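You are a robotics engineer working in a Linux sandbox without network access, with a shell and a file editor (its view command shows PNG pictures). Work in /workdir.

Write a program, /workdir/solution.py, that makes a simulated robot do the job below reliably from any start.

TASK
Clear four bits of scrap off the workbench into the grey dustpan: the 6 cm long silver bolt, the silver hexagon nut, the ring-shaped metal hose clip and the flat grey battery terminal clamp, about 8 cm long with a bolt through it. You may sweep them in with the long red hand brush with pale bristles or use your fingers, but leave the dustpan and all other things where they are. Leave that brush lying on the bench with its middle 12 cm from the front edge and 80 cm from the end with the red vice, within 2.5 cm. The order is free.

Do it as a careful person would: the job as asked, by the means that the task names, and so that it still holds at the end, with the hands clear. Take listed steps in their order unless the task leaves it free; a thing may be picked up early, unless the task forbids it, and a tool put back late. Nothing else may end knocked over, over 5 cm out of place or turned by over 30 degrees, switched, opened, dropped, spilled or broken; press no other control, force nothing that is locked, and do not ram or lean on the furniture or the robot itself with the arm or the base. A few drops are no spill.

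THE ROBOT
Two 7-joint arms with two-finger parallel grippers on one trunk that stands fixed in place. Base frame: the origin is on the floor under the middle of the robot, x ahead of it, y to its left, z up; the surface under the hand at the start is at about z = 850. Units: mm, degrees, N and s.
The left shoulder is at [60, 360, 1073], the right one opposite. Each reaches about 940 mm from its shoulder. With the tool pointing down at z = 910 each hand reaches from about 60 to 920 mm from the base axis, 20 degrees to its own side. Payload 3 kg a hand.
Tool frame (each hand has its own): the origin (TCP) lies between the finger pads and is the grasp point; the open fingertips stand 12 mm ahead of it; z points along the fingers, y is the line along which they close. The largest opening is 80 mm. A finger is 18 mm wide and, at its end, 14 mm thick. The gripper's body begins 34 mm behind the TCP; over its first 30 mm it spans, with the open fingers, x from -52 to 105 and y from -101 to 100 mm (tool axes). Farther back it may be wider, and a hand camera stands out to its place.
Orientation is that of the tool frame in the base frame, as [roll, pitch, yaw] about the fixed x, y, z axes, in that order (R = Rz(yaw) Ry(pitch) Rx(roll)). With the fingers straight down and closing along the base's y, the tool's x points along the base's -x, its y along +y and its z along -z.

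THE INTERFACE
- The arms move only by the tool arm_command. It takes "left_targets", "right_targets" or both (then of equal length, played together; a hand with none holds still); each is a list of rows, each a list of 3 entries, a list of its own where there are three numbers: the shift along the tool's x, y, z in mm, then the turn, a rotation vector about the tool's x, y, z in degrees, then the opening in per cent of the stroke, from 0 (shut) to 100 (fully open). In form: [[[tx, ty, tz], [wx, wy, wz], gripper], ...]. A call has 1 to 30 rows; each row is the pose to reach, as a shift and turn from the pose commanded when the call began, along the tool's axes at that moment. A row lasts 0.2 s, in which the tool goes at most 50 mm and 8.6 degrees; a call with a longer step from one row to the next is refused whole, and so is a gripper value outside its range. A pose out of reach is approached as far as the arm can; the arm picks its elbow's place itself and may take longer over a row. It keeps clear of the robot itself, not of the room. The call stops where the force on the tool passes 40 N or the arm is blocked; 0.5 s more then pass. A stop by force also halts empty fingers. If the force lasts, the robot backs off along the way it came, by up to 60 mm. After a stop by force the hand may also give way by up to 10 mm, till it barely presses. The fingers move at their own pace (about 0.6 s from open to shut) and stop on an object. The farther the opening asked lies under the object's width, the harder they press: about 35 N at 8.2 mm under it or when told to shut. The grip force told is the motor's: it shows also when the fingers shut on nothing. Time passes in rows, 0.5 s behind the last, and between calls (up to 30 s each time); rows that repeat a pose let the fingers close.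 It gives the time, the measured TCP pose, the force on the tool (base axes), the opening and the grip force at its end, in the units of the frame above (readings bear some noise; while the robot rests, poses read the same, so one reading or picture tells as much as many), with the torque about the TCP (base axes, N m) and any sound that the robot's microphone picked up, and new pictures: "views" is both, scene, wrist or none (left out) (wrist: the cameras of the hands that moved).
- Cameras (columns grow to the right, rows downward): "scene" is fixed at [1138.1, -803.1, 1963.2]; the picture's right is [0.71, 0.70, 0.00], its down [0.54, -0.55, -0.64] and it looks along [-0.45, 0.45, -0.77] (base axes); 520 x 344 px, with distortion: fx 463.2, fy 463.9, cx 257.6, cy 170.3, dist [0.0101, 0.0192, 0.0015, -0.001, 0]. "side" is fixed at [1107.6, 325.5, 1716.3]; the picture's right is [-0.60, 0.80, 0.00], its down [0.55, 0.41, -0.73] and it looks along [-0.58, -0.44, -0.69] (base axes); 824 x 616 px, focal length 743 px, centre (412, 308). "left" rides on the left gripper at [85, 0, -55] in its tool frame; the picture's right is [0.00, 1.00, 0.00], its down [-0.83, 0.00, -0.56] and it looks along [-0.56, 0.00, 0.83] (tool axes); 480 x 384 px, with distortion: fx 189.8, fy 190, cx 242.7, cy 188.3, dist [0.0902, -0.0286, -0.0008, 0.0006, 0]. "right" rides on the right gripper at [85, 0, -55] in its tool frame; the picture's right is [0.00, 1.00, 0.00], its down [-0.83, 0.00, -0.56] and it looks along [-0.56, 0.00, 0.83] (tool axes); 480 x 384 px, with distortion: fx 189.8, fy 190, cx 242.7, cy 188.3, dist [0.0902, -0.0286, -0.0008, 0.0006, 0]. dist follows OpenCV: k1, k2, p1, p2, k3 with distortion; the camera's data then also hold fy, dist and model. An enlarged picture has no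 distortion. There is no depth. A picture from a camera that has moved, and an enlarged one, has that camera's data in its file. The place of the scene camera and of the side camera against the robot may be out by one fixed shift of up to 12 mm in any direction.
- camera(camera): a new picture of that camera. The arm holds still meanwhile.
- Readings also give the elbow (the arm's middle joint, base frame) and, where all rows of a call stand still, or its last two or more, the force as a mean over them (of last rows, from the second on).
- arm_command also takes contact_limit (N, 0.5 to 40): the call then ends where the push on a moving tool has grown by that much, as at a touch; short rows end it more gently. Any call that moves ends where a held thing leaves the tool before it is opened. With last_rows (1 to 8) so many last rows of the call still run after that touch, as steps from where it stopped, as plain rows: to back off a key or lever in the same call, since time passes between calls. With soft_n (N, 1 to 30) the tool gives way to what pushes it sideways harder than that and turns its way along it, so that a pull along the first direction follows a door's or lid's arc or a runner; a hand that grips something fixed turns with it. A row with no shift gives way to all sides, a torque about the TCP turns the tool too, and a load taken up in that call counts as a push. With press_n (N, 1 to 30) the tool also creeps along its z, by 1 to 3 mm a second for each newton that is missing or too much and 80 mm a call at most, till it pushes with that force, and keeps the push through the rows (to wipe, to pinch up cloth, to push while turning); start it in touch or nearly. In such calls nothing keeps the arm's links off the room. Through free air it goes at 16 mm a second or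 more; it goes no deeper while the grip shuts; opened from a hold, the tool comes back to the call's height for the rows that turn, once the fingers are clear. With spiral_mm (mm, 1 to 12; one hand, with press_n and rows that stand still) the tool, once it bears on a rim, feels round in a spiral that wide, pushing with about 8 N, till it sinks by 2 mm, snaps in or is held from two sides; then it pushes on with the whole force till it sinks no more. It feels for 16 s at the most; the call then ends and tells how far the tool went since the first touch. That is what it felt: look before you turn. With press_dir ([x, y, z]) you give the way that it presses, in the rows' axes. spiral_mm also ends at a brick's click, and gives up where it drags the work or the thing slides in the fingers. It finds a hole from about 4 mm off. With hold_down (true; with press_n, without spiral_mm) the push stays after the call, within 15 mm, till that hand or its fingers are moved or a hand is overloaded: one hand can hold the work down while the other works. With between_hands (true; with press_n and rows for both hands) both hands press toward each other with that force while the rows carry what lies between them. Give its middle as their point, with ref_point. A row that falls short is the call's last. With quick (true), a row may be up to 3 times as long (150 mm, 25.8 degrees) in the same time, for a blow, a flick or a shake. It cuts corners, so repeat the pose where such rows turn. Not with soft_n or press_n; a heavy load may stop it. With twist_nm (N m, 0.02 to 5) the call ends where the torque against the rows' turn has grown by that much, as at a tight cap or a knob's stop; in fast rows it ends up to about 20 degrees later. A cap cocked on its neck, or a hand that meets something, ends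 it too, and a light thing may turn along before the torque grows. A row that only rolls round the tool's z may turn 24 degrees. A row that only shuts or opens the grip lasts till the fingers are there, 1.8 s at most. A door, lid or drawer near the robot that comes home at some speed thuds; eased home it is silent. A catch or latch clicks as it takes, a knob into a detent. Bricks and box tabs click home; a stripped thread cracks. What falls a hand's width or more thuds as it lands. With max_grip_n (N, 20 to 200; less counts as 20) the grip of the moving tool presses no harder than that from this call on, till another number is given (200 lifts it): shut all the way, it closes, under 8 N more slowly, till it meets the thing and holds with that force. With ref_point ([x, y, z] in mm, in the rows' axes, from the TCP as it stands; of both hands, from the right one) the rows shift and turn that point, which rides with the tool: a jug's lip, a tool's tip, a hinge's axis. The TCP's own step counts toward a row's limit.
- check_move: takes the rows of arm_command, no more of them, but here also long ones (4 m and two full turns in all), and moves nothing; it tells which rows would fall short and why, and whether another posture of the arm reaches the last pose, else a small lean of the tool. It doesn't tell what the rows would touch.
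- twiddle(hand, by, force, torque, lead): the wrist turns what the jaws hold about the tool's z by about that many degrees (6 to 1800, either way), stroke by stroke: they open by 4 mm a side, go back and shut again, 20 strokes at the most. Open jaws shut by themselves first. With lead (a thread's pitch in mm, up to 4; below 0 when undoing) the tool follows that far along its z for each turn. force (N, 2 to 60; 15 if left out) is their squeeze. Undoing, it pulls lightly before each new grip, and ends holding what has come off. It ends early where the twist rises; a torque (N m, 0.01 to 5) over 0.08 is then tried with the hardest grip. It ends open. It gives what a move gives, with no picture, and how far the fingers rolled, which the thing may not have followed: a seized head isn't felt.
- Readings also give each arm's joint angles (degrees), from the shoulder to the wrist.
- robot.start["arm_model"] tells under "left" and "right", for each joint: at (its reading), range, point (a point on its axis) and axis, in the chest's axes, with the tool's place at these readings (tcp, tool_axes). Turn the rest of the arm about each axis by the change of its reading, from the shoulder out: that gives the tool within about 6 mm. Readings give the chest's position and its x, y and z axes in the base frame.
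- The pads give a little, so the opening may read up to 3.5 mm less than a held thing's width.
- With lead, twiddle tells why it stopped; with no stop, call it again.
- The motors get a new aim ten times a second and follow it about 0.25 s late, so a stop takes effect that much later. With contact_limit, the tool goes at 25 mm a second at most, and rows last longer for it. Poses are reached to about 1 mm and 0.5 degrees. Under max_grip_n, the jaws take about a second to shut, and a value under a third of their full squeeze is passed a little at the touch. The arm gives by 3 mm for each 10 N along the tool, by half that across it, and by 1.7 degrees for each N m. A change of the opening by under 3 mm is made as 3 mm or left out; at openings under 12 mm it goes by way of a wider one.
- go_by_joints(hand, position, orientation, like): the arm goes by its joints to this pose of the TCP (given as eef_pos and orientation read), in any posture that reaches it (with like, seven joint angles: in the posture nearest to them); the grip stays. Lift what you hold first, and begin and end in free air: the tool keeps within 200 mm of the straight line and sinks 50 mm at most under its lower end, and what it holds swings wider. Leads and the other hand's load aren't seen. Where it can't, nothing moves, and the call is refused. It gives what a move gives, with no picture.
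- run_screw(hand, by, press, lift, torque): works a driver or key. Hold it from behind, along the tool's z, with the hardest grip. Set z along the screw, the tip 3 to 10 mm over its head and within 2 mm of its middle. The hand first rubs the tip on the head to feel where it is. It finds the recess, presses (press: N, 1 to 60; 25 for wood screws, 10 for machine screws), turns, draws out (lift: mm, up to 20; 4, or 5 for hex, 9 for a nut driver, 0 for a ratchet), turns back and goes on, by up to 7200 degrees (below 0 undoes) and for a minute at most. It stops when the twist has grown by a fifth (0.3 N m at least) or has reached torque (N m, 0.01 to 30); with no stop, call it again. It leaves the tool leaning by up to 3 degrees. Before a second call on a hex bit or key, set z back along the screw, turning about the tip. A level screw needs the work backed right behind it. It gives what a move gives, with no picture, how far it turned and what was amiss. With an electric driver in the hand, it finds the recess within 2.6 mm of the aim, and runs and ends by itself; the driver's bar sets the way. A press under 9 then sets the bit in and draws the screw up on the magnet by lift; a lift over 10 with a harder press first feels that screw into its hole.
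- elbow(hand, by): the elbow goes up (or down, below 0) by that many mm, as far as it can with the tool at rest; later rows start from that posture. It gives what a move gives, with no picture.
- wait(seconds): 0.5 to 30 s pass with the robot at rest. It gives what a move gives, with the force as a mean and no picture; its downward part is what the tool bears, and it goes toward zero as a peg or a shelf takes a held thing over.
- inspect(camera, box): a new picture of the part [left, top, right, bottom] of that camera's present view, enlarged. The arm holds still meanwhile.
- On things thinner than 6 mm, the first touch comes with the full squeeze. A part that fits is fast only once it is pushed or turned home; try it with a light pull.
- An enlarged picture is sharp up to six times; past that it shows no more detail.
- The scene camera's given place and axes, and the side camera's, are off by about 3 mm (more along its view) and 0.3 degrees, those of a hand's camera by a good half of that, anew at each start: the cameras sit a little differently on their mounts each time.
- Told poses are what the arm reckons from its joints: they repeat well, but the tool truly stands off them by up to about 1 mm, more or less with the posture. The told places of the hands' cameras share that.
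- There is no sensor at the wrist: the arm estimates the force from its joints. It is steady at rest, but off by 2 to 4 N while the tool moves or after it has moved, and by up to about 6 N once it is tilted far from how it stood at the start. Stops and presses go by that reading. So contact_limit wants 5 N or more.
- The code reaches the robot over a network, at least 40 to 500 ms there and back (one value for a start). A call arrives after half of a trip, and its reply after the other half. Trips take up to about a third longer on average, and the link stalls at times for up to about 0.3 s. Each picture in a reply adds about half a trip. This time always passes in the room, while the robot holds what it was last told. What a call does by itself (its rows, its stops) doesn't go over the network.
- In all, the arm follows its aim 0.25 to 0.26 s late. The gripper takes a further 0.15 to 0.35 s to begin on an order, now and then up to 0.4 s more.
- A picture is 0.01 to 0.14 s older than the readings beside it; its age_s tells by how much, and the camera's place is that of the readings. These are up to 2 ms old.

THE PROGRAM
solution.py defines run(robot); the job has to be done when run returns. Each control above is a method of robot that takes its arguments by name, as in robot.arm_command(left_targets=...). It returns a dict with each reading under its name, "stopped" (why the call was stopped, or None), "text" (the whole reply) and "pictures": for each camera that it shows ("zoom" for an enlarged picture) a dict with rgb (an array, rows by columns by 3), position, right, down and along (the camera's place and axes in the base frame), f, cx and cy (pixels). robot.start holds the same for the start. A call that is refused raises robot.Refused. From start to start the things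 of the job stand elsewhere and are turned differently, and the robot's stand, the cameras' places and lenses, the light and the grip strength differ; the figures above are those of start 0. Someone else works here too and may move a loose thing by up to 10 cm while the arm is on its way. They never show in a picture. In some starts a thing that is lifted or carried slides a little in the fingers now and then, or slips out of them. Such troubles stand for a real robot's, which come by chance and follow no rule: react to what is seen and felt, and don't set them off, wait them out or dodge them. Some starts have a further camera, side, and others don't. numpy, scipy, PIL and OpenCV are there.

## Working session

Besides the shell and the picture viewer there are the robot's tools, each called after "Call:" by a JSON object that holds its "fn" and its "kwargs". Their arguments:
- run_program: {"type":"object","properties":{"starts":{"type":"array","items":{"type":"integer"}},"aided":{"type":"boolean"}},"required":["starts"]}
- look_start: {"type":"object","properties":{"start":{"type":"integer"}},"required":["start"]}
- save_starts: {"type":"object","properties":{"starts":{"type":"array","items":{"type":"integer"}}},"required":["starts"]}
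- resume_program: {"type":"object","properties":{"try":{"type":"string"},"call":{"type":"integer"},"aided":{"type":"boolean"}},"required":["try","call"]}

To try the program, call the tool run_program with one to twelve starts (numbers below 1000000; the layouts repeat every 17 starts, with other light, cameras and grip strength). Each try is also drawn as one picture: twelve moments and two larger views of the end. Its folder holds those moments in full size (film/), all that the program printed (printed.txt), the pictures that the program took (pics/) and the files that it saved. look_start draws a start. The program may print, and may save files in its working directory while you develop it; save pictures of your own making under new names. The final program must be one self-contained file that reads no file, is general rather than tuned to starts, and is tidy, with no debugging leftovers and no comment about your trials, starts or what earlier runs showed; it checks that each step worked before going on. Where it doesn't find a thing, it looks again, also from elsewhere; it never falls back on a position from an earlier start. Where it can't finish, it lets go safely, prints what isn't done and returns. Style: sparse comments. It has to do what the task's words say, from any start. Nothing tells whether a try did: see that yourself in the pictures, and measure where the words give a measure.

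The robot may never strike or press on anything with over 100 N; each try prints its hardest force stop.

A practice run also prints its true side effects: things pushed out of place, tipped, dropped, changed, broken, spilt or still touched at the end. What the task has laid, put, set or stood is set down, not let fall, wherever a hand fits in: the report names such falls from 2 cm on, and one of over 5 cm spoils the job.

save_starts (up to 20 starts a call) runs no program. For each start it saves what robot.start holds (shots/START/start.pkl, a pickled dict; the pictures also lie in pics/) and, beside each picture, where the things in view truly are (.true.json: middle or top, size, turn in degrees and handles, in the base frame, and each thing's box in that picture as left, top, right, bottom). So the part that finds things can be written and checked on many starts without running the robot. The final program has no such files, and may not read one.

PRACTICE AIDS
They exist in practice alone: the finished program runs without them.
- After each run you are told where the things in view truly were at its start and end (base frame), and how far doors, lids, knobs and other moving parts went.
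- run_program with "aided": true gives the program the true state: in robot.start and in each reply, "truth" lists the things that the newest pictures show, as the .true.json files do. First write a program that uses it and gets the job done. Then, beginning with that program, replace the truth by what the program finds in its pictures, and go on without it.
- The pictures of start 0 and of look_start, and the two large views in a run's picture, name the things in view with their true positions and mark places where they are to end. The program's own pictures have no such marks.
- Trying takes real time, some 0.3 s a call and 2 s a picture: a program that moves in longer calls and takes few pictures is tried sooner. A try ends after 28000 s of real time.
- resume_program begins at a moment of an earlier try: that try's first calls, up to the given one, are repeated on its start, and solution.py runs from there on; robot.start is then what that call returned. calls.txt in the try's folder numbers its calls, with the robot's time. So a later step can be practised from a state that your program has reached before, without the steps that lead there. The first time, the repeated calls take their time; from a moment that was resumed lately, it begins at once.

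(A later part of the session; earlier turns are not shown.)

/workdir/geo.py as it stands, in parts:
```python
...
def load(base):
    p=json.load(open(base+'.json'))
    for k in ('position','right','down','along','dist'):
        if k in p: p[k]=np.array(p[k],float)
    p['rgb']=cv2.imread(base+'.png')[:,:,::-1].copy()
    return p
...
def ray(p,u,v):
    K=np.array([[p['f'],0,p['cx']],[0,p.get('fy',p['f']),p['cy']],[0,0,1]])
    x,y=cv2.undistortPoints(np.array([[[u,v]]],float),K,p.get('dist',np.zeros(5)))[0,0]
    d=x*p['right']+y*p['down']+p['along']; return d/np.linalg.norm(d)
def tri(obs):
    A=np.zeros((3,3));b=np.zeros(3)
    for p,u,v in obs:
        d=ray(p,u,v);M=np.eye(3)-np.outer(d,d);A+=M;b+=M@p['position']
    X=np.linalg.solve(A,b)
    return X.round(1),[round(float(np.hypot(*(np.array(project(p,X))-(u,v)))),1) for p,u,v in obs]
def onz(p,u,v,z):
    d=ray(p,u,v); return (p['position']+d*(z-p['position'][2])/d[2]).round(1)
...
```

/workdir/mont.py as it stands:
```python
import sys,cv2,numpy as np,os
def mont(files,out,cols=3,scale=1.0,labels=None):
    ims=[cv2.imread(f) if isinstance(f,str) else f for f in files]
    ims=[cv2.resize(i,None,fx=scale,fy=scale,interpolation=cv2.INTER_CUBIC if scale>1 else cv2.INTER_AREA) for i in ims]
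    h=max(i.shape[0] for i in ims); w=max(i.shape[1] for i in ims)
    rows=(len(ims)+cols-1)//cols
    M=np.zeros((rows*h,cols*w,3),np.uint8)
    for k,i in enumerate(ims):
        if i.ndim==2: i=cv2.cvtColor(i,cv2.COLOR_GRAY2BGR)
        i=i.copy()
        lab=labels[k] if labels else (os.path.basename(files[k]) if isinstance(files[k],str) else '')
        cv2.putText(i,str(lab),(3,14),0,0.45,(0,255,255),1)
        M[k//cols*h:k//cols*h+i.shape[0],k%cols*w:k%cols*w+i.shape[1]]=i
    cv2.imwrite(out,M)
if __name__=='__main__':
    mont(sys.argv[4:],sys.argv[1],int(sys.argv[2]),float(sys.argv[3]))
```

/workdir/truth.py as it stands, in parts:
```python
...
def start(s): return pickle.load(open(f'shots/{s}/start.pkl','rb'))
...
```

View /tmp/a.png

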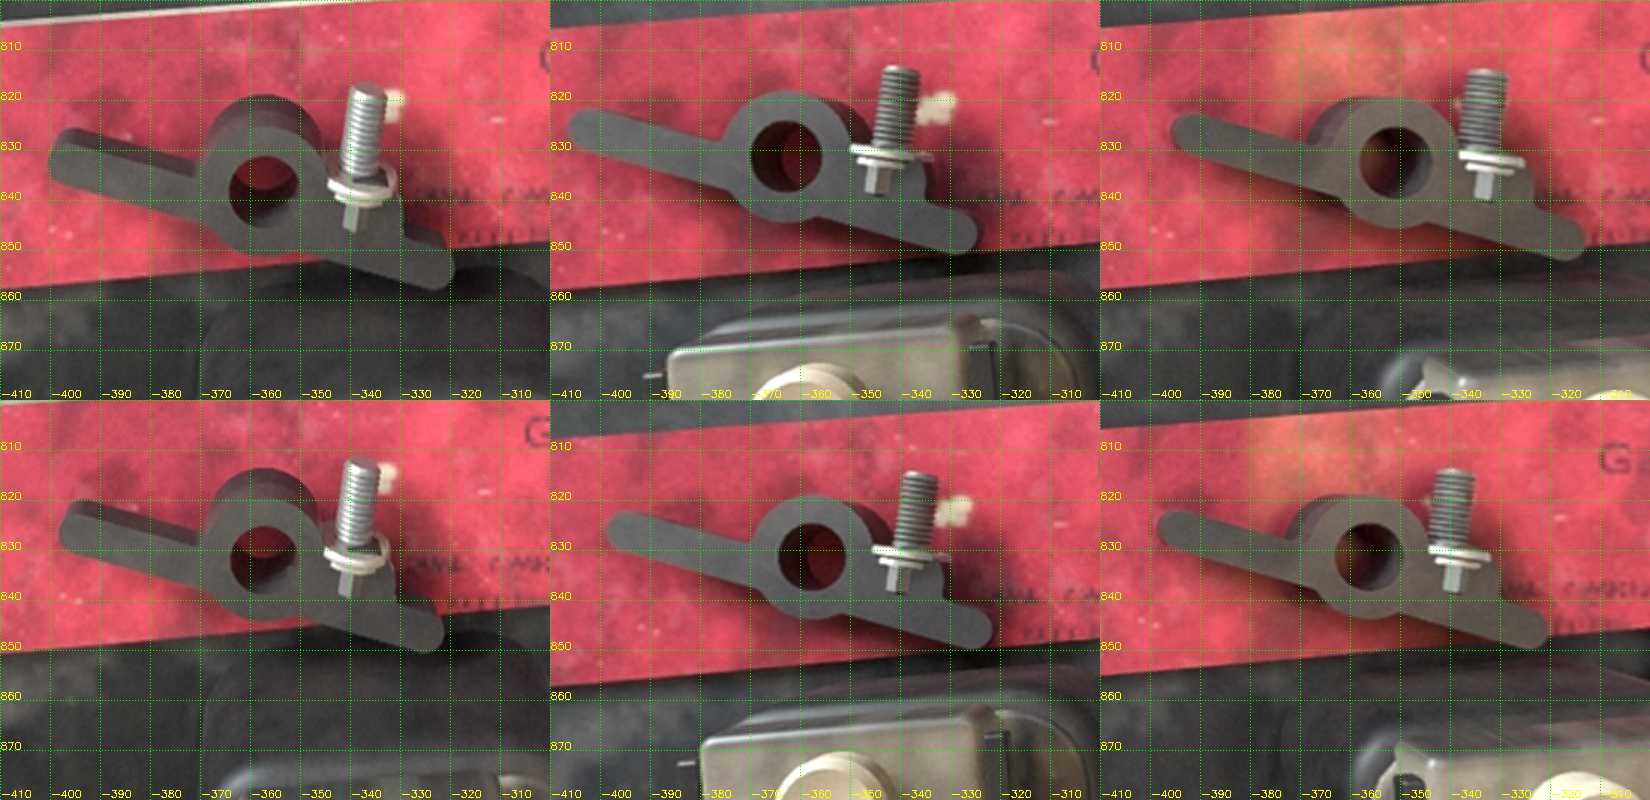

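```bash
cd /workdir; cat > explore_head.py <<'E'
import numpy as np, pickle
from scipy.spatial.transform import Rotation as Rot

def R_of(rpy): return Rot.from_euler('xyz', rpy, degrees=True).as_matrix()
def down(yaw=0, pitch=0):
    return Rot.from_euler('z', yaw, degrees=True).as_matrix() @ Rot.from_euler('y', pitch, degrees=True).as_matrix() @ np.diag([-1., 1, -1])

def run(robot):
    st = {'r': robot.start}
    log = []
    def move(h, p, R, g=100, **kw):
        r = st['r']
        p0 = np.array(r[h+'_eef_pos']); R0 = R_of(r[h+'_orientation'])
        d = R0.T @ (np.array(p)-p0); w = Rot.from_matrix(R0.T@R).as_rotvec(degrees=True)
        n = int(max(np.linalg.norm(d)/40, np.linalg.norm(w)/7, 1))+1
        rows = [[list(d*k/n), list(w*k/n), g] for k in range(1, n+1)]
        r = robot.arm_command(**{h+'_targets': rows}, **kw)
        st['r'] = r
        print(h, np.round(p), r[h+'_eef_pos'], r[h+'_orientation'], r['stopped'], r[h+'_width'], r[h+'_force'])
        return r
    T = {t['name']+('_top' if 'top' in t else ''): t for t in robot.start['truth']}
    def zoom(h, P, half, cam=None):
        r = st['r']
        R = R_of(r[h+'_orientation']); pos = np.array(r[h+'_eef_pos'])+R@[85,0,-55]
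        pic = robot.start['pictures'][h]
        q = R.T@(np.array(P)-pos); z = q@[-.56,0,.83]
        u = pic['cx']+pic['f']*q[1]/z; v = pic['cy']+pic['f']*(q@[-.83,0,-.56])/z
        box = [int(max(0,u-half*1.25)), int(max(0,v-half)), int(min(480,u+half*1.25)), int(min(384,v+half))]
        z = robot.inspect(camera=h, box=box)['pictures']['zoom']
        z['state'] = {k: v for k, v in r.items() if k not in ('pictures',)}
        log.append(z)
E
cat explore_head.py > solution.py; cat >> solution.py <<'E'
    p = np.array(T['dustpan']['centre']); b = np.array(T['hand brush']['centre'])
    move('left', b+[85, 0, 200], down()); zoom('left', b, 125)
    move('left', b+[-130, 0, 60], down(0,-25)); zoom('left', b, 125)
    move('left', b+[0, 0, 200], down())
    move('left', b+[0, -230, 80], down(90,-15)); zoom('left', b+[0,-140,0], 70)
    move('left', [560, 300, 1150], down())
    move('right', p+[85, 20, 300], down(0)); zoom('right', p+[0,20,0], 90)
    move('right', p+[-200, 20, 100], down(0,-25)); zoom('right', p, 110)
    move('right', p+[0, 200, 150], down(0,0))
    move('right', p+[0, 250, 100], down(-90,-20)); zoom('right', p+[0,50,0], 100)
    move('right', [550,-250,1150], down(0))
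    move('right', [550,-250,1150], down(0), g=30)
    move('left', [550,60,1150], down(-90,-50)); zoom('left', [550,-250,1200], 70)
    move('right', [550,-250,1150], down(90), g=30); zoom('left', [550,-250,1200], 70)
    move('right', [550,-250,1150], down(0), g=100)
    move('right', [550,-250,1150], down(-90), g=100); zoom('left', [550,-250,1200], 70)
    pickle.dump(log, open('z.pkl', 'wb'))
E
```

```text
(no output)
```

Call:
{"fn": "run_program", "kwargs": {"starts": [0], "aided": true}}

```text
start 0: the program ran to its end; ended at 45 s after 24 calls; force stops 0; side effects: none; picture: runs/004_start0/film.png
truly, at the start (base frame, mm): bolt middle [562.0, -74.0, 859.0], turned 37.0 degrees; dustpan top [628.0, -447.0, 855.0], turned 89.0 degrees; nut middle [625.0, -57.0, 854.0], turned 137.0 degrees; hose clip middle [681.0, -177.0, 856.0], turned -139.0 degrees; battery terminal clamp middle [832.0, -358.0, 859.0], turned -98.0 degrees; hand brush middle [514.0, 218.0, 889.0], turned -90.0 degrees; cover bolt middle [770.0, 86.0, 884.0], turned -90.0 degrees; dustpan middle [627.0, -485.0, 882.0], turned 89.0 degrees; cover bolt middle [803.0, -34.0, 884.0], turned -90.0 degrees; plastic tag middle [780.0, 15.0, 851.0], turned -90.0 degrees; small washer middle [774.0, 210.0, 853.0], turned -90.0 degrees; cover bolt middle [859.0, 175.0, 884.0], turned -90.0 degrees; black card end middle [815.0, 218.0, 853.0], turned to 0.0 degrees (shut 0.0, open 150.0); flywheel middle [891.0, 54.0, 875.0], turned -90.0 degrees; purple battery pack release button middle [873.0, 266.0, 895.0], slid to -0.0 (shut 0.0, open 3.0)
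truly, at the end (base frame, mm): bolt middle [562.0, -74.0, 859.0], turned 37.0 degrees; dustpan top [628.0, -447.0, 855.0], turned 89.0 degrees; nut middle [625.0, -57.0, 854.0], turned 137.0 degrees; hose clip middle [681.0, -177.0, 856.0], turned -139.0 degrees; battery terminal clamp middle [832.0, -358.0, 859.0], turned -98.0 degrees; hand brush middle [514.0, 218.0, 889.0], turned -90.0 degrees; cover bolt middle [770.0, 86.0, 884.0], turned -90.0 degrees; dustpan middle [627.0, -485.0, 882.0], turned 89.0 degrees; cover bolt middle [803.0, -34.0, 884.0], turned -90.0 degrees; plastic tag middle [781.0, -219.0, 851.0], turned -90.0 degrees; plastic tag middle [780.0, 15.0, 851.0], turned -90.0 degrees; small washer middle [774.0, 210.0, 853.0], turned -90.0 degrees; terminal clamp bolt middle [831.0, -338.0, 861.0], turned to -0.0 degrees (shut 0.0, open 720.0); red box flap middle [827.0, -340.0, 851.0], turned -90.0 degrees; round cream release button middle [874.0, -336.0, 900.0], slid to -0.0 (shut 0.0, open 4.0); cover bolt middle [859.0, 175.0, 884.0], turned -90.0 degrees
truly, parts that move: black card end turns from 0 (shut) to 150 (open) degrees: 0 at the start, 0 to 0 on the way, 0 at the end; purple battery pack release button slides from 0 (shut) to 3 (open) mm: -0 at the start, -0 to -0 on the way, -0 at the end; parts scale tare button slides from 0 (shut) to 2 (open) mm: -0 at the start, -0 to -0 on the way, -0 at the end; spare purple pack release button slides from 0 (shut) to 3 (open) mm: -0 at the start, -0 to -0 on the way, -0 at the end; round cream release button slides from 0 (shut) to 4 (open) mm: -0 at the start, -0 to -0 on the way, -0 at the end; terminal clamp bolt turns from 0 (shut) to 720 (open) degrees: -0 at the start, -0 to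 -0 on the way, -0 at the end
left [ 599.  218. 1089.] [598.9, 218.3, 1089.2] [-179.9, 0.0, 180.0] None 80.0 [0.9, -0.3, 1.5]
left [384. 218. 949.] [384.0, 217.9, 948.7] [179.7, 25.2, 179.7] None 80.0 [1.0, -1.9, -1.4]
left [ 514.  218. 1089.] [514.3, 219.3, 1089.1] [-179.9, -0.3, 179.9] None 80.0 [-0.1, -2.5, 0.1]
left [514. -12. 969.] [515.9, -12.4, 969.1] [-180.0, 15.0, -89.7] None 80.0 [-0.4, -2.0, 1.3]
left [ 560  300 1150] [559.0, 299.6, 1149.3] [-179.9, 0.1, 179.6] None 80.0 [0.9, -1.5, 1.2]
right [ 712. -465. 1182.] [711.7, -464.8, 1181.8] [-180.0, -0.1, 180.0] None 80.0 [0.5, 2.0, 0.9]
right [ 427. -465.  982.] [426.7, -464.9, 981.6] [179.9, 25.3, -179.9] None 80.0 [0.3, 2.7, 0.4]
right [ 627. -285. 1032.] [627.5, -286.1, 1031.8] [-180.0, -0.1, 179.9] None 80.0 [0.4, 1.7, -0.2]
right [ 627. -235.  982.] [627.4, -236.4, 981.9] [-179.8, 20.0, 90.1] None 80.0 [1.8, 1.7, -0.6]
right [ 550 -250 1150] [550.3, -248.4, 1149.2] [180.0, -0.1, -180.0] None 80.0 [0.6, 0.9, 0.3]
right [ 550 -250 1150] [549.2, -249.2, 1150.4] [-179.9, 0.0, 179.8] None 24.3 [0.7, -0.2, 1.4]
left [ 550   60 1150] [549.9, 59.4, 1151.2] [179.9, 49.8, 90.0] None 80.0 [0.9, -0.8, 3.6]
right [ 550 -250 1150] [550.5, -250.1, 1149.9] [-180.0, 0.0, -89.8] None 24.3 [0.7, 0.8, 1.3]
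right [ 550 -250 1150] [549.6, -249.9, 1150.0] [180.0, 0.2, 180.0] None 79.4 [0.4, 0.7, 0.8]
right [ 550 -250 1150] [550.8, -250.6, 1150.1] [179.9, 0.1, 89.9] None 79.4 [2.0, 1.1, -0.2]
```

```bash
cd /workdir; P=runs/004_start0/pics; ls $P/*zoom.png; python3 mont.py /tmp/a.png 3 1.2 $P/*zoom.png
```

```text
runs/004_start0/pics/002_zoom.png
runs/004_start0/pics/004_zoom.png
runs/004_start0/pics/008_zoom.png
runs/004_start0/pics/012_zoom.png
runs/004_start0/pics/014_zoom.png
runs/004_start0/pics/018_zoom.png
runs/004_start0/pics/024_zoom.png
runs/004_start0/pics/026_zoom.png
runs/004_start0/pics/030_zoom.png
```

View /tmp/a.png

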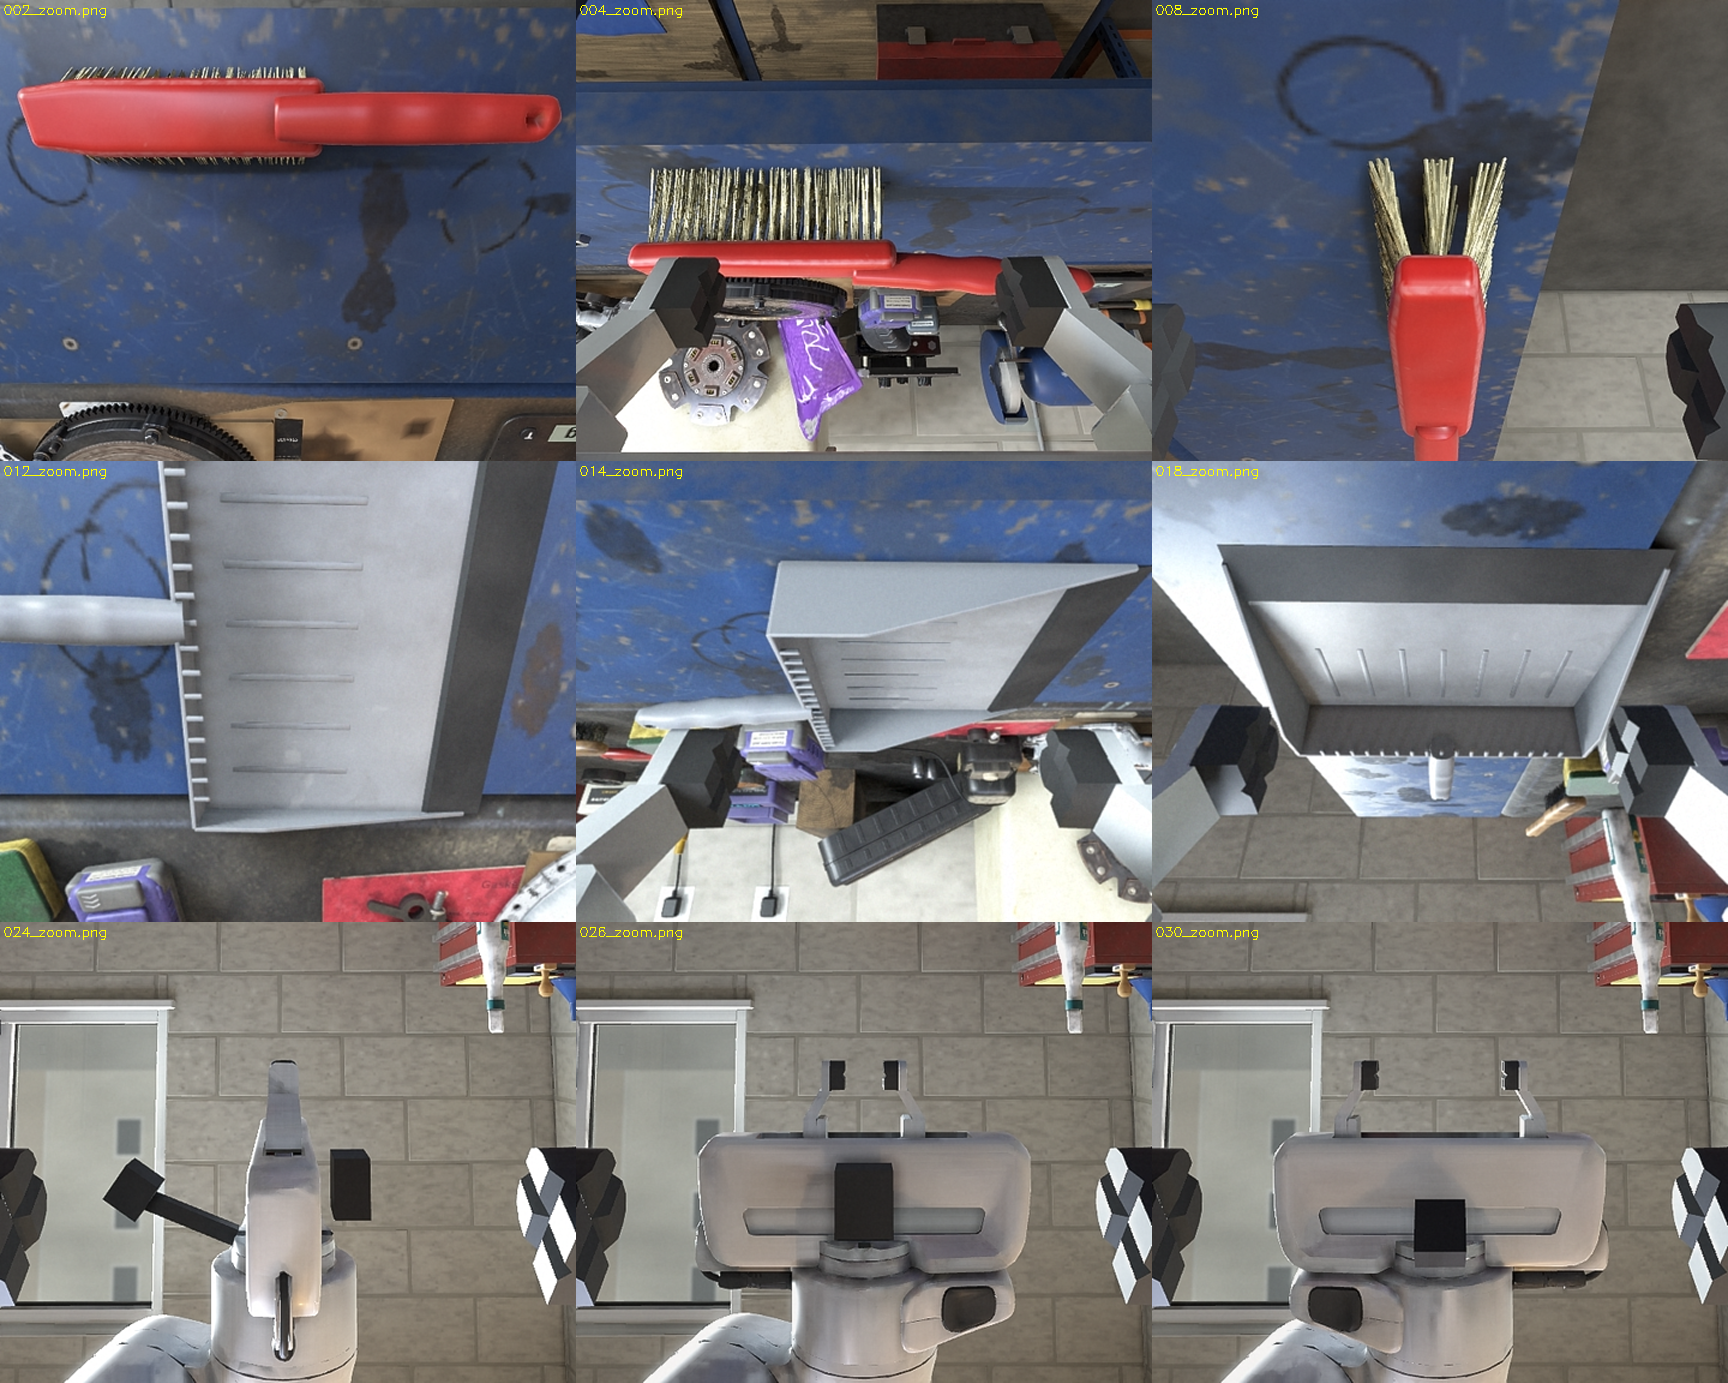

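```bash
cd /workdir; python3 -c "
from geo import *
from mont import mont
P='runs/004_start0/pics/'
L=[load(P+n+'_zoom') for n in ('002','004','008','012','014','018','024','026','030')]
def m(k,x,y): return (L[k],(x-576*(k%3)+.5)/1.2-.5,(y-461*(k//3)+.5)/1.2-.5)
def loc(X):
    a=np.radians(89);d=X[:2]-[627,-485];return np.round([d@[np.cos(a),np.sin(a)],d@[-np.sin(a),np.cos(a)],X[2]],1)
for n,o in dict(rear_far_top=[m(3,196,828),m(4,831,751),m(5,1577,758)],knee_far=[m(3,268,831),m(4,876,750)],rear_near_top=[m(4,769,635),m(5,1300,756)],wallend_far=[m(3,463,813),m(5,1668,568)],wallend_near=[m(4,1138,569),m(5,1224,565)],lipin_far=[m(3,422,810),m(4,988,709),m(5,1648,605)],lipin_near=[m(4,1060,589),m(5,1252,602)],lip_far=[m(3,477,810),m(5,1673,550)],floor_rear_far=[m(3,210,806),m(4,831,709),m(5,1575,707)],hend=[m(4,636,718),m(5,1441,798)],hroot=[m(3,183,620),m(5,1440,752)]).items():
    X,e=tri(o);print(n,loc(X),e)
print('lip near',loc(onz(*m(5,1217,546),850)))
for x,y in [(18,95),(35,145),(110,80),(120,155),(320,80),(320,155),(277,97),(277,141),(560,110),(545,95),(545,140)]: print('brush top',onz(*m(0,x,y),918)-[514,218,0])
def onx(p,u,v,x):
    d=ray(p,u,v); return (p['position']+d*(x-p['position'][0])/d[0]).round(1)
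for x,y,X in [(650,168,492),(881,168,492),(650,240,498),(630,258,500),(720,242,496),(720,272,498),(893,245,496),(900,255,501),(960,290,508),(1092,280,510)]: print('brush side',onx(*m(1,x,y),X)-[514,218,0])
print(onz(*m(2,1369,159),850),onz(*m(2,1505,160),850))
def ony(p,u,v,y):
    d=ray(p,u,v); return (p['position']+d*(y-p['position'][1])/d[1]).round(1)
for x,y,Y in [(283,1061,-230),(268,1080,-230),(298,1080,-230),(262,1121,-165),(305,1121,-165),(247,1190,-160),(320,1190,-160),(331,1150,-233),(371,1150,-233),(371,1220,-233),(135,1158,-237),(104,1198,-237),(164,1181,-237),(211,1275,-250),(356,1275,-250)]: print('hand side',ony(*m(6,x,y),Y)-[549.2,-249.2,1150.4])
for x,y,Y in [(830,1061,-250),(845,1075,-250),(821,1065,-245),(821,1090,-245),(804,1120,-245),(730,1133,-240),(700,1160,-240),(698,1230,-240),(1005,1133,-240),(1029,1160,-240),(836,1165,-198),(893,1165,-198),(1013,1300,-220)]: print('hand front',ony(*m(7,x,y),Y)-[550.5,-250.1,1149.9])
"
```

```text
rear_far_top [ -40.  -117.7  897.3] [4.9, 2.7, 3.4]
knee_far [   7.8 -123.7  893.9] [0.2, 0.1]
rear_near_top [-43.8 118.5 895.4] [1.0, 0.6]
wallend_far [ 157.5 -121.4  850.8] [0.8, 1.2]
wallend_near [157.  119.9 851.5] [0.9, 0.9]
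lipin_far [ 125.8 -120.4  852.3] [0.9, 1.0, 2.3]
lipin_near [119.5 111.8 855. ] [8.0, 7.5]
lip_far [ 169.1 -119.9  847.9] [0.6, 1.0]
floor_rear_far [ -39.3 -119.8  852.5] [1.0, 0.7, 0.4]
hend [-169.7   -2.   901.7] [2.0, 1.5]
hroot [-4.030e+01 -3.000e-01  8.928e+02] [1.5, 0.8]
lip near [170.2 118.5 850. ]
brush top [  -7.1 -134.2  918. ]
brush top [  14.2 -134.   918. ]
brush top [-13.1 -86.9 918. ]
brush top [ 18.7 -90.3 918. ]
brush top [-13.3  15.4 918. ]
brush top [ 18.5  17.  918. ]
brush top [ -6.6  -5.6 918. ]
brush top [ 12.2  -6.  918. ]
brush top [ -1.5 137.4 918. ]
brush top [ -7.6 127.4 918. ]
brush top [ 11.5 134.9 918. ]
brush side [ -22.  -138.4  848.9]
brush side [-22.   11.7 849.7]
brush side [ -16.  -127.9  894.8]
brush side [ -14.  -137.7  904.9]
brush side [-18.  -84.7 896.8]
brush side [-16.  -82.1 913.7]
brush side [-18.   17.6 899.1]
brush side [-13.   21.9 903.6]
brush side [ -6.   56.6 922.3]
brush side [ -4.  136.6 916.6]
[541.5  86.4 850. ] [489.1  86.9 850. ]
hand side [ -0.8  19.2 -13.3]
hand side [-9.8 19.2 -2. ]
hand side [ 8.3 19.2 -2. ]
hand side [-10.9  84.2  13.4]
hand side [10.5 84.2 13.4]
hand side [-17.8  89.2  45.5]
hand side [17.6 89.2 45.5]
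hand side [28.1 16.2 39.6]
hand side [52.  16.2 39.6]
hand side [51.5 16.2 80.1]
hand side [-90.1  12.2  45. ]
hand side [-108.    12.2   68.4]
hand side [-72.3  12.2  58.5]
hand side [-44.7  -0.8 117.3]
hand side [ 44.1  -0.8 117.4]
hand front [-22.3   0.1 -12. ]
hand front [-12.8   0.1  -3.2]
hand front [-27.6   5.1  -9.7]
hand front [-27.5   5.1   5.7]
hand front [-37.9   5.1  24. ]
hand front [-82.5  10.1  31.2]
hand front [-100.3   10.1   47.3]
hand front [-100.3   10.1   88.2]
hand front [85.7 10.1 31.1]
hand front [100.   10.1  47.1]
hand front [-15.8  52.1  41.8]
hand front [15.2 52.1 41.7]
hand front [ 83.9  30.1 120.5]
```

```bash
cd /workdir; cat > aided1.py <<'E'
import numpy as np
from scipy.spatial.transform import Rotation as Rot

BENCH = 850.0
FLOOR = 855.0
SHOULDER = {'left': np.array([60., 360, 1073]), 'right': np.array([60., -360, 1073])}
PARK = {'left': np.array([430., 480, 1180, 0, 0, 0]), 'right': np.array([430., -560, 1180, 0, 0, 0])}

def wrap(a): return (a + 180) % 360 - 180
def turn(a):
    c, s = np.cos(np.radians(a)), np.sin(np.radians(a))
    return np.array([[c, -s], [s, c]])
def axes(pose): return Rot.from_euler('ZYX', pose[3:], degrees=True).as_matrix() * [-1, 1, -1]
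def box(xs, ys, zs, step=8):
    return np.stack(np.meshgrid(*[np.linspace(a, b, int((b - a) / step) + 2) if b > a else [a] for a, b in (xs, ys, zs)]), -1).reshape(-1, 3)
BODY = np.vstack([box((-20, 20), (-88, 88), (-33, -33)), box((-24, 24), (-102, 102), (-44, -44)), box((-52, -28), (-17, 17), (-39, -39)),
                  box((72, 108), (-14, 14), (-45, -45)), box((-45, 45), (-45, 45), (-105, -105), 15)])
def fingers(opening):
    h = opening / 2
    f = np.vstack([box((-9, 9), (h, h + 14), (12, 12), 5), box((-10, 10), (h + 16, h + 16), (-6, -6), 5), box((-11, 11), (h + 26, h + 26), (-24, -24), 5)])
    return np.vstack([f, f * [1, -1, 1]])
def reachable(hand, pose):
    z = axes(pose)[:, 2]
    d = pose[:3] - 207 * z - SHOULDER[hand]
    a = d @ z
    return np.hypot(np.sqrt(d @ d - a * a) - 88, a) < 700

class Job:
    def __init__(s, robot):
        s.robot = robot; s.state = robot.start; s.things = {}; s.open = {'left': 80., 'right': 80.}; s.n = 0
        s.take(robot.start)
    def take(s, r):
        for t in r.get('truth', []):
            n = t['name']
            if n in ('bolt', 'nut', 'hose clip', 'battery terminal clamp', 'hand brush', 'dustpan') and 'centre' in t:
                new = np.array([*t['centre'][:2], t['foot_top_z'][0], t['yaw']])
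                if n in s.things and np.abs(new - s.things[n]).max() > 2: print('   TRUTH', r['t'] if 't' in r else '', n, s.things[n], '->', new, 'tilt', t['tilt'], t['foot_top_z'])
                s.things[n] = new
            if n == 'dustpan' and 'top' in t and 'dustpan' not in s.things:
                s.things['dustpan'] = np.array([*(t['top'][:2] - turn(t['yaw']) @ [38, 0]), 850, t['yaw']])
    def pose(s, h):
        R = Rot.from_euler('xyz', s.state[h + '_orientation'], degrees=True).as_matrix()
        return np.r_[s.state[h + '_eef_pos'], Rot.from_matrix(R * [-1, 1, -1]).as_euler('ZYX', degrees=True)]
    def go(s, h, *stops, step=40, opening=None, **kw):
        if opening is not None: s.open[h] = opening
        path = []; a = s.pose(h)
        for b in stops:
            n = int(max(np.linalg.norm((b - a)[:3]) / step, np.linalg.norm((b - a)[3:]) / 7)) + 1
            path += [a + (b - a) * k / n for k in range(1, n + 1)]; a = b
        for i in range(0, len(path), 22):
            a = s.pose(h); R = axes(a)
            rows = [[(R.T @ (p - a)[:3]).tolist(), Rot.from_matrix(R.T @ axes(p)).as_rotvec(degrees=True).tolist(), s.open[h] / .8] for p in path[i:i + 22]]
            s.state = r = s.robot.arm_command(**{h + '_targets': rows}, **kw)
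            print(' ', r['t'], h, np.round(path[i:i + 22][-1]), 'err', np.round(s.pose(h) - path[i:i + 22][-1], 1), 'w', r[h + '_width'], r[h + '_grip_force'], 'F', r[h + '_force'], r['stopped'] or '')
            extra = [l for l in r['text'].split('\n') if not l.startswith(('t:', 'left', 'right', 'chest'))]
            if extra: print('     ', extra)
            s.take(r)
            if r['stopped']: return False
        return True
    def grip(s, h, opening, **kw):
        s.open[h] = opening
        s.state = r = s.robot.arm_command(**{h + '_targets': [[[0, 0, 0], [0, 0, 0], opening / .8]] * 3}, **kw)
        print('  grip', r['t'], opening, r[h + '_width'], r[h + '_grip_force'], r[h + '_force'], r['stopped'] or '')
        s.take(r)
        return r[h + '_width']
    def height(s, P, skip=None, m=5, clutter=True):
        H = np.zeros(len(P))
        for n, t in s.things.items():
            if n == skip: continue
            x, y = ((P[:, :2] - t[:2]) @ turn(t[3])).T; y = np.abs(y)
            if n == 'dustpan':
                inside = (x > -44 - m) & (x < 171 + m) & (y < 123 + m)
                h = np.where(inside & (y > 118 - m), np.interp(x - m, [10, 160], [900, 855]), 0)
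                h = np.maximum(h, np.where(inside & (x < -32 + m), 901, 0))
                h = np.maximum(h, np.where((x < -36 + m) & (x > -172 - m) & (y < 14 + m), 914, 0))
            elif n == 'hand brush':
                h = np.maximum(np.where((x > -20 - m) & (x < 142 + m) & (y < 24 + m), 915, 0), np.where((x < 8 + m) & (x > -142 - m) & (y < 12 + m), 928, 0))
            else:
                a, b, c = {'bolt': (29, 10, 17), 'nut': (9, 9, 8), 'hose clip': (21, 25, 12), 'battery terminal clamp': (40, 14, 14)}[n]
                h = np.where((np.abs(x) < a + m) & (y < b + m), t[2] + c, 0)
            H = np.maximum(H, h)
        if clutter: H = np.maximum(H, np.where(P[:, 0] > s.front + 295 - m, 925, 0))
        return H
    def clearance(s, pose, pts, **kw):
        P = pts @ axes(pose).T + pose[:3]
        return (P[:, 2] - s.height(P, **kw)).min()
    def grasps(s, name):
        t = s.things[name]; out = []
        if name == 'nut': opts = [((0, 0), 90 + a, 36, 0) for a in (0, 60, 120)]
        if name == 'hose clip': opts = [((0, 3.5), a, 64, abs(a) / 30) for a in (0, -15, 15, -30, 30)]
        if name == 'bolt': opts = [((-6, 0), 90 + a, 36 + abs(a) / 3, abs(a) / 8) for a in (0, -20, 20, -35, 35)] + [((0, 0), 0, 78, 4)]
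        if name == 'battery terminal clamp': opts = [((23, 2), 82, 24, 0)]
        for (pt, ang, op, c) in opts:
            for flip in (0, 180):
                yaw = wrap(t[3] + ang - 90 + flip)
                if abs(yaw) > 115: continue
                for pitch in (0, -15, 15):
                    if name == 'battery terminal clamp' and pitch != -15: continue
                    p = np.array([*(t[:2] + turn(t[3]) @ pt), 0, yaw, pitch, 0])
                    R = axes(p); low = (fingers(op) @ R.T)[:, 2].min()
                    p[2] = t[2] + (3 if name == 'battery terminal clamp' else 1.5) - low
                    zc = t[2] + (10 if name == 'battery terminal clamp' else 6)
                    p[:2] += R[:2, 2] * (zc - p[2]) / -R[2, 2]
                    if name == 'battery terminal clamp':
                        if abs(wrap(yaw - (t[3] + 180))) > 90: continue
                        cl = 10
                    else: cl = s.clearance(p, np.vstack([BODY, fingers(op)]), skip=name)
                    out.append((c + abs(pitch) / 10 + abs(yaw) / 200 + 2 * max(0, 8 - cl), p, op, cl))
        return sorted(out, key=lambda o: o[0])
    def slot(s, h, name, g):
        pan = s.things['dustpan']; t = s.things[name]; best = None
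        off = turn(-g[3]) @ (t[:2] - g[:2])
        others = [v[:2] for n, v in s.things.items() if n not in (name, 'dustpan', 'hand brush')]
        for x in (30, 45, 60):
            for y in (-66, -44, -22, 0, 22, 44, 66):
                c = pan[:2] + turn(pan[3]) @ [x, y]
                for yaw in (wrap(pan[3]), wrap(pan[3] + 180)):
                    p = np.array([*(c - turn(yaw) @ off), g[2] - t[2] + FLOOR + 1, yaw, g[4], g[5]])
                    if abs(yaw) > 115 or not reachable(h, p): continue
                    cl = s.clearance(p, np.vstack([BODY, fingers(s.rel)]), skip=name, clutter=False)
                    gap = min(np.linalg.norm(c - o) for o in others)
                    cost = 2 * max(0, 8 - cl) + max(0, 55 - gap) + abs(yaw - g[3]) / 100 + abs(x - 45) / 30 - abs(y) / 100
                    if best is None or cost < best[0]: best = cost, p, cl
        return best
    def look(s, h): s.take(s.robot.camera(camera=h))
    def clear(s, name):
        for attempt in range(4):
            print('==', name, s.things[name])
            gs = s.grasps(name)
            h = 'right' if reachable('right', gs[0][1]) else 'left'
            other = 'left' if h == 'right' else 'right'
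            if np.linalg.norm(s.pose(other)[:3] - PARK[other][:3]) > 20: s.go(other, PARK[other])
            up = np.array([0, 0, 1., 0, 0, 0])
            a = s.pose(h); a[2] = max(a[2], 970); b = gs[0][1].copy(); b[2] = 970
            s.go(h, a, b, opening=gs[0][2], views='wrist')
            cost, g, op, cl = s.grasps(name)[0]
            print('  grasp', np.round(g, 1), 'cost', cost, 'cl', cl)
            b = g.copy(); b[2] = 970
            s.go(h, b, g + 25 * up, opening=op, views='wrist')
            if not s.go(h, g, step=4, contact_limit=8):
                s.go(h, b, views='wrist'); continue
            w = s.grip(h, 0, max_grip_n=40, views='wrist')
            if w < 4: s.grip(h, op); s.go(h, b, views='wrist'); continue
            s.rel = w + 16
            best = s.slot(h, name, g)
            t0 = s.things[name].copy()
            if best: cost, p, cl = best; print('  slot', np.round(p, 1), cost, cl)
            else: p = g.copy(); p[:2] = s.front + 120, 40
            a = g.copy(); a[2] = 940; b = p.copy(); b[2] = 940
            ok = s.go(h, a, step=15, views='wrist') and s.go(h, b, step=25, views='wrist') and s.go(h, p + 15 * up, step=15)
            if not ok:
                s.grip(h, op); a = s.pose(h); a[2] = 1050; s.go(h, a, views='both'); continue
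            s.go(h, p, step=3, contact_limit=8)
            s.grip(h, s.rel, views='wrist')
            b[2] = 970; s.go(h, b, views='wrist')
            if best: return
    def brush(s):
        h = 'left'; up = np.array([0, 0, 1., 0, 0, 0])
        s.go('right', PARK['right'])
        for attempt in range(4):
            t = s.things['hand brush']; print('== brush', t, s.goal)
            if np.linalg.norm(t[:2] - s.goal) < 8: break
            def gp(t): return np.array([*(t[:2] + turn(t[3]) @ [40, 0]), 907, wrap(t[3]), 0, 0])
            s.go(h, gp(t) + 110 * up, opening=70, views='wrist')
            t = s.things['hand brush']; g = gp(t)
            s.go(h, g + 40 * up, views='wrist')
            if not s.go(h, g, step=5, contact_limit=8): s.go(h, g + 110 * up, views='wrist'); continue
            w = s.grip(h, 0, max_grip_n=60)
            p = gp(np.array([*s.goal, 850, -90]))
            ok = s.go(h, g + 10 * up, step=4) and s.go(h, p + 10 * up, step=20, views='both') and s.go(h, p, step=2, contact_limit=8)
            s.grip(h, 70); s.go(h, s.pose(h) + 130 * up, views='both')

def run(robot):
    j = Job(robot)
    c = j.things['battery terminal clamp']
    j.front = c[0] - 372; j.goal = np.array([j.front + 120, c[1] + 428])
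    for n in ('nut', 'hose clip', 'bolt', 'battery terminal clamp'):
        if n not in j.things: j.go('right', np.array([520., -100, 1150, 0, 0, 0]), views='wrist')
        j.clear(n)
    j.brush()
    j.go('left', PARK['left'], views='both')
    print({n: (np.round((t[:2] - j.things['dustpan'][:2]) @ turn(j.things['dustpan'][3])), t[2]) for n, t in j.things.items()}, j.goal, j.things['hand brush'])
E
cp aided1.py solution.py
```

```text
(no output)
```

Call:
{"fn": "run_program", "kwargs": {"starts": [0], "aided": true}}

```text
start 0: the program ran to its end; ended at 118 s after 53 calls; force stops 0; side effects: none; picture: runs/005_start0/film.png
truly, at the start (base frame, mm): bolt middle [562.0, -74.0, 859.0], turned 37.0 degrees; dustpan top [628.0, -447.0, 855.0], turned 89.0 degrees; nut middle [625.0, -57.0, 854.0], turned 137.0 degrees; hose clip middle [681.0, -177.0, 856.0], turned -139.0 degrees; battery terminal clamp middle [832.0, -358.0, 859.0], turned -98.0 degrees; hand brush middle [514.0, 218.0, 889.0], turned -90.0 degrees; cover bolt middle [770.0, 86.0, 884.0], turned -90.0 degrees; dustpan middle [627.0, -485.0, 882.0], turned 89.0 degrees; cover bolt middle [803.0, -34.0, 884.0], turned -90.0 degrees; plastic tag middle [780.0, 15.0, 851.0], turned -90.0 degrees; small washer middle [774.0, 210.0, 853.0], turned -90.0 degrees; cover bolt middle [859.0, 175.0, 884.0], turned -90.0 degrees; black card end middle [815.0, 218.0, 853.0], turned to 0.0 degrees (shut 0.0, open 150.0); flywheel middle [891.0, 54.0, 875.0], turned -90.0 degrees; purple battery pack release button middle [873.0, 266.0, 895.0], slid to -0.0 (shut 0.0, open 3.0)
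truly, at the end (base frame, mm): bolt middle [672.0, -455.0, 862.0], turned 88.0 degrees; dustpan top [628.0, -447.0, 855.0], turned 89.0 degrees; nut middle [695.0, -428.0, 858.0], turned -151.0 degrees; hose clip middle [606.0, -440.0, 860.0], turned 150.0 degrees; battery terminal clamp middle [562.0, -423.0, 862.0], turned 94.0 degrees; hand brush middle [580.0, 69.0, 889.0], turned -90.0 degrees; terminal clamp bolt middle [567.0, -442.0, 864.0], turned to -0.0 degrees (shut 0.0, open 720.0); vice jaw middle [470.0, 760.0, 920.0], slid to 0.0 (shut 0.0, open 80.0); dustpan middle [627.0, -485.0, 882.0], turned 89.0 degrees; vice screw bar middle [395.0, 760.0, 896.0], turned to 0.0 degrees (shut 0.0, open 200.0)
truly, parts that move: black card end turns from 0 (shut) to 150 (open) degrees: 0 at the start, 0 to 0 on the way, 0 at the end; purple battery pack release button slides from 0 (shut) to 3 (open) mm: -0 at the start, -0 to -0 on the way, -0 at the end; vice jaw slides from 0 (shut) to 80 (open) mm: 0 at the start, 0 to 0 on the way, 0 at the end; vice screw bar turns from 0 (shut) to 200 (open) degrees: 0 at the start, 0 to 0 on the way, 0 at the end; terminal clamp bolt turns from 0 (shut) to 720 (open) degrees: -0 at the start, -0 to -0 on the way, -0 at the end; round cream release button slides from 0 (shut) to 4 (open) mm: -0 at the start, -0 to -0 on the way, -0 at the end; spare purple pack release button slides from 0 (shut) to 3 (open) mm: -0 at the start, -0 to -0 on the way, -0 at the end
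.1] w 12.5 35.0 F [0.7, 2.3, 1.0] 
   TRUTH 86.6 battery terminal clamp [ 561. -422.  923.   95.] -> [ 561. -423.  872.   95.] tilt 1 [872.0, 886.0]
  88.5 right [ 561. -397.  873.  -91.  -15.    0.] err [ 0.8  0.2  1.2  0.  -0.1  0. ] w 12.5 35.2 F [1.4, 0.8, 3.3] 
   TRUTH 88.5 battery terminal clamp [ 561. -423.  872.   95.] -> [ 562. -423.  858.   95.] tilt 1 [858.0, 871.0]
  grip 90.2 28.5 28.5 0.0 [1.2, 1.3, 1.0] 
   TRUTH 90.2 battery terminal clamp [ 562. -423.  858.   95.] -> [ 562. -423.  853.   94.] tilt 7 [853.0, 870.0]
  91.5 right [ 561. -397.  970.  -91.  -15.    0.] err [-1.  -0.1  0.1  0.1 -0.1  0. ] w 28.5 0.1 F [1.7, 0.4, 1.0] 
  95.8 right [ 430. -560. 1180.    0.    0.    0.] err [ 0.8 -0.2 -0.2 -0.1  0.4  0.3] w 28.5 0.0 F [1.7, 1.0, 1.2] 
== brush [514. 218. 850. -90.] [580.  70.]
  99.2 left [ 514.  178. 1017.  -90.    0.    0.] err [ 0.3 -0.4 -0.1 -0.2  0.3  0. ] w 70.1 0.0 F [1.7, -1.5, 0.7] 
  100.4 left [514. 178. 947. -90.   0.   0.] err [-0.6  0.5  0.3  0.  -0.4  0. ] w 70.1 0.1 F [0.8, -1.6, 2.3] 
  103.6 left [514. 178. 907. -90.   0.   0.] err [-0.5  0.6 -0.4  0.3  0.2  0.1] w 70.1 0.0 F [0.7, -1.6, 2.1] 
  grip 105.5 0 35.8 35.7 [1.0, -1.6, 2.3] 
  106.7 left [514. 178. 917. -90.   0.   0.] err [-0.1  0.   0.3 -0.2 -0.2 -0.3] w 35.8 34.8 F [-0.9, -0.2, -0.6] 
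   TRUTH 106.7 hand brush [514. 218. 850. -90.] -> [514. 217. 859. -90.] tilt 1 [859.0, 939.0]
  109.2 left [580.  30. 917. -90.   0.   0.] err [ 0.  -0.3 -0.5 -0.1  0.   0.2] w 35.8 35.0 F [-0.1, -2.3, 0.4] 
   TRUTH 109.2 hand brush [514. 217. 859. -90.] -> [580.  69. 859. -90.] tilt 0 [859.0, 937.0]
  111.0 left [580.  30. 907. -90.   0.   0.] err [ 0.3 -0.1  0.3 -0.1  0.   0.2] w 35.8 35.2 F [0.2, -2.4, 0.0] 
   TRUTH 111.0 hand brush [580.  69. 859. -90.] -> [580.  69. 850. -90.] tilt 0 [850.0, 929.0]
  grip 112.7 70 69.8 0.1 [0.8, -1.8, 1.6] 
  114.1 left [ 580.   30. 1037.  -90.    0.   -0.] err [0.  0.7 0.3 0.  0.  0. ] w 69.8 0.1 F [-1.8, 0.2, 1.8] 
== brush [580.  69. 850. -90.] [580.  70.]
  117.5 left [ 430.  480. 1180.    0.    0.    0.] err [ 0.7  0.  -0.4 -0.  -0.1 -0.2] w 69.8 0.0 F [1.9, -2.1, 1.8] 
{'bolt': (array([ 31., -44.]), np.float64(853.0)), 'dustpan': (array([0., 0.]), np.float64(850.0)), 'nut': (array([ 58., -67.]), np.float64(854.0)), 'hose clip': (array([45., 22.]), np.float64(853.0)), 'battery terminal clamp': (array([61., 66.]), np.float64(853.0)), 'hand brush': (array([553.,  57.]), np.float64(850.0))} [580.  70.] [580.  69. 850. -90.]
```

```bash
cd /workdir; grep -E "==|grip|tilt|slot|grasp" runs/005_start0/printed.txt | cut -c1-170 | head -50
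```

```text
== nut [625. -57. 850. 137.]
  grasp [625.  -57.  863.5  17.    0.    0. ] cost 0.085 cl 41.5
  grip 12.8 0 15.7 35.4 [1.6, 0.7, -0.2] 
  slot [ 695.  -426.5  869.5   89.     0.     0. ] 0.5599999999999999 9.912288488583158
   TRUTH 14.8 nut [625. -56. 850. 137.] -> [624. -57. 927. 137.] tilt 0 [927.0, 935.0]
   TRUTH 18.7 nut [624. -57. 927. 137.] -> [ 698. -425.  927. -151.] tilt 0 [927.0, 935.0]
   TRUTH 20.2 nut [ 698. -425.  927. -151.] -> [ 695. -426.  871. -151.] tilt 0 [871.0, 879.0]
   TRUTH 21.9 nut [ 695. -426.  871. -151.] -> [ 695. -426.  856. -151.] tilt 0 [856.0, 864.0]
  grip 23.6 31.7 31.7 0.0 [0.9, 0.1, 0.9] 
== hose clip [ 681. -177.  850. -139.]
  grasp [ 683.3 -179.6  863.5  -19.     0.     0. ] cost 1.095 cl 851.5
  grip 35.2 0 41.0 34.8 [0.2, 0.9, 0.3] 
  slot [ 603.  -442.9  869.5  -91.     0.     0. ] 0.5 14.293002879689197
   TRUTH 37.1 hose clip [ 681. -176.  850. -138.] -> [ 681. -176.  927. -138.] tilt 1 [927.0, 941.0]
   TRUTH 40.4 hose clip [ 681. -176.  927. -138.] -> [ 604. -439.  925.  150.] tilt 1 [925.0, 939.0]
   TRUTH 41.9 hose clip [ 604. -439.  925.  150.] -> [ 605. -440.  871.  150.] tilt 1 [871.0, 885.0]
   TRUTH 43.7 hose clip [ 605. -440.  871.  150.] -> [ 606. -439.  857.  150.] tilt 1 [857.0, 870.0]
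  grip 45.4 57.0 57.0 0.0 [0.2, 0.9, 1.6] 
   TRUTH 45.4 hose clip [ 606. -439.  857.  150.] -> [ 606. -440.  853.  150.] tilt 0 [853.0, 866.0]
== bolt [562. -74. 850.  37.]
  grasp [557.2 -77.6 863.5  37.    0.    0. ] cost 0.185 cl 851.5
  grip 57.3 0 8.6 35.0 [0.7, 1.4, 0.3] 
  slot [ 671.4 -461.8  869.5   89.     0.     0. ] 30.210126104499714 2.5
   TRUTH 59.3 bolt [562. -74. 850.  36.] -> [562. -74. 925.  36.] tilt 1 [925.0, 943.0]
   TRUTH 63.5 bolt [562. -74. 925.  36.] -> [ 673. -455.  926.   88.] tilt 0 [926.0, 944.0]
   TRUTH 65.1 bolt [ 673. -455.  926.   88.] -> [ 673. -455.  871.   88.] tilt 1 [871.0, 889.0]
   TRUTH 66.9 bolt [ 673. -455.  871.   88.] -> [ 672. -455.  855.   88.] tilt 1 [855.0, 873.0]
  grip 68.4 24.6 24.6 0.0 [0.7, 1.0, 1.0] 
== battery terminal clamp [ 832. -358.  853.  -98.]
  grasp [ 830.3 -382.8  869.9   74.   -15.     0. ] cost 1.87 cl 10
  grip 76.9 0 12.5 34.9 [0.7, 0.6, 1.6] 
   TRUTH 76.9 battery terminal clamp [ 832. -358.  853.  -98.] -> [ 836. -357.  853. -100.] tilt 0 [853.0, 866.0]
  slot [ 560.9 -397.4  872.9  -91.   -15.     0. ] 9.675927274307105 28.163958443654906
   TRUTH 78.8 battery terminal clamp [ 836. -357.  853. -100.] -> [ 837. -357.  924. -101.] tilt 0 [924.0, 937.0]
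   TRUTH 84.0 battery terminal clamp [ 837. -357.  924. -101.] -> [ 590. -421.  923.  109.] tilt 0 [923.0, 936.0]
   TRUTH 85.1 battery terminal clamp [ 590. -421.  923.  109.] -> [ 561. -422.  923.   95.] tilt 1 [923.0, 937.0]
   TRUTH 86.6 battery terminal clamp [ 561. -422.  923.   95.] -> [ 561. -423.  872.   95.] tilt 1 [872.0, 886.0]
   TRUTH 88.5 battery terminal clamp [ 561. -423.  872.   95.] -> [ 562. -423.  858.   95.] tilt 1 [858.0, 871.0]
  grip 90.2 28.5 28.5 0.0 [1.2, 1.3, 1.0] 
   TRUTH 90.2 battery terminal clamp [ 562. -423.  858.   95.] -> [ 562. -423.  853.   94.] tilt 7 [853.0, 870.0]
== brush [514. 218. 850. -90.] [580.  70.]
  grip 105.5 0 35.8 35.7 [1.0, -1.6, 2.3] 
   TRUTH 106.7 hand brush [514. 218. 850. -90.] -> [514. 217. 859. -90.] tilt 1 [859.0, 939.0]
   TRUTH 109.2 hand brush [514. 217. 859. -90.] -> [580.  69. 859. -90.] tilt 0 [859.0, 937.0]
   TRUTH 111.0 hand brush [580.  69. 859. -90.] -> [580.  69. 850. -90.] tilt 0 [850.0, 929.0]
  grip 112.7 70 69.8 0.1 [0.8, -1.8, 1.6] 
== brush [580.  69. 850. -90.] [580.  70.]
```

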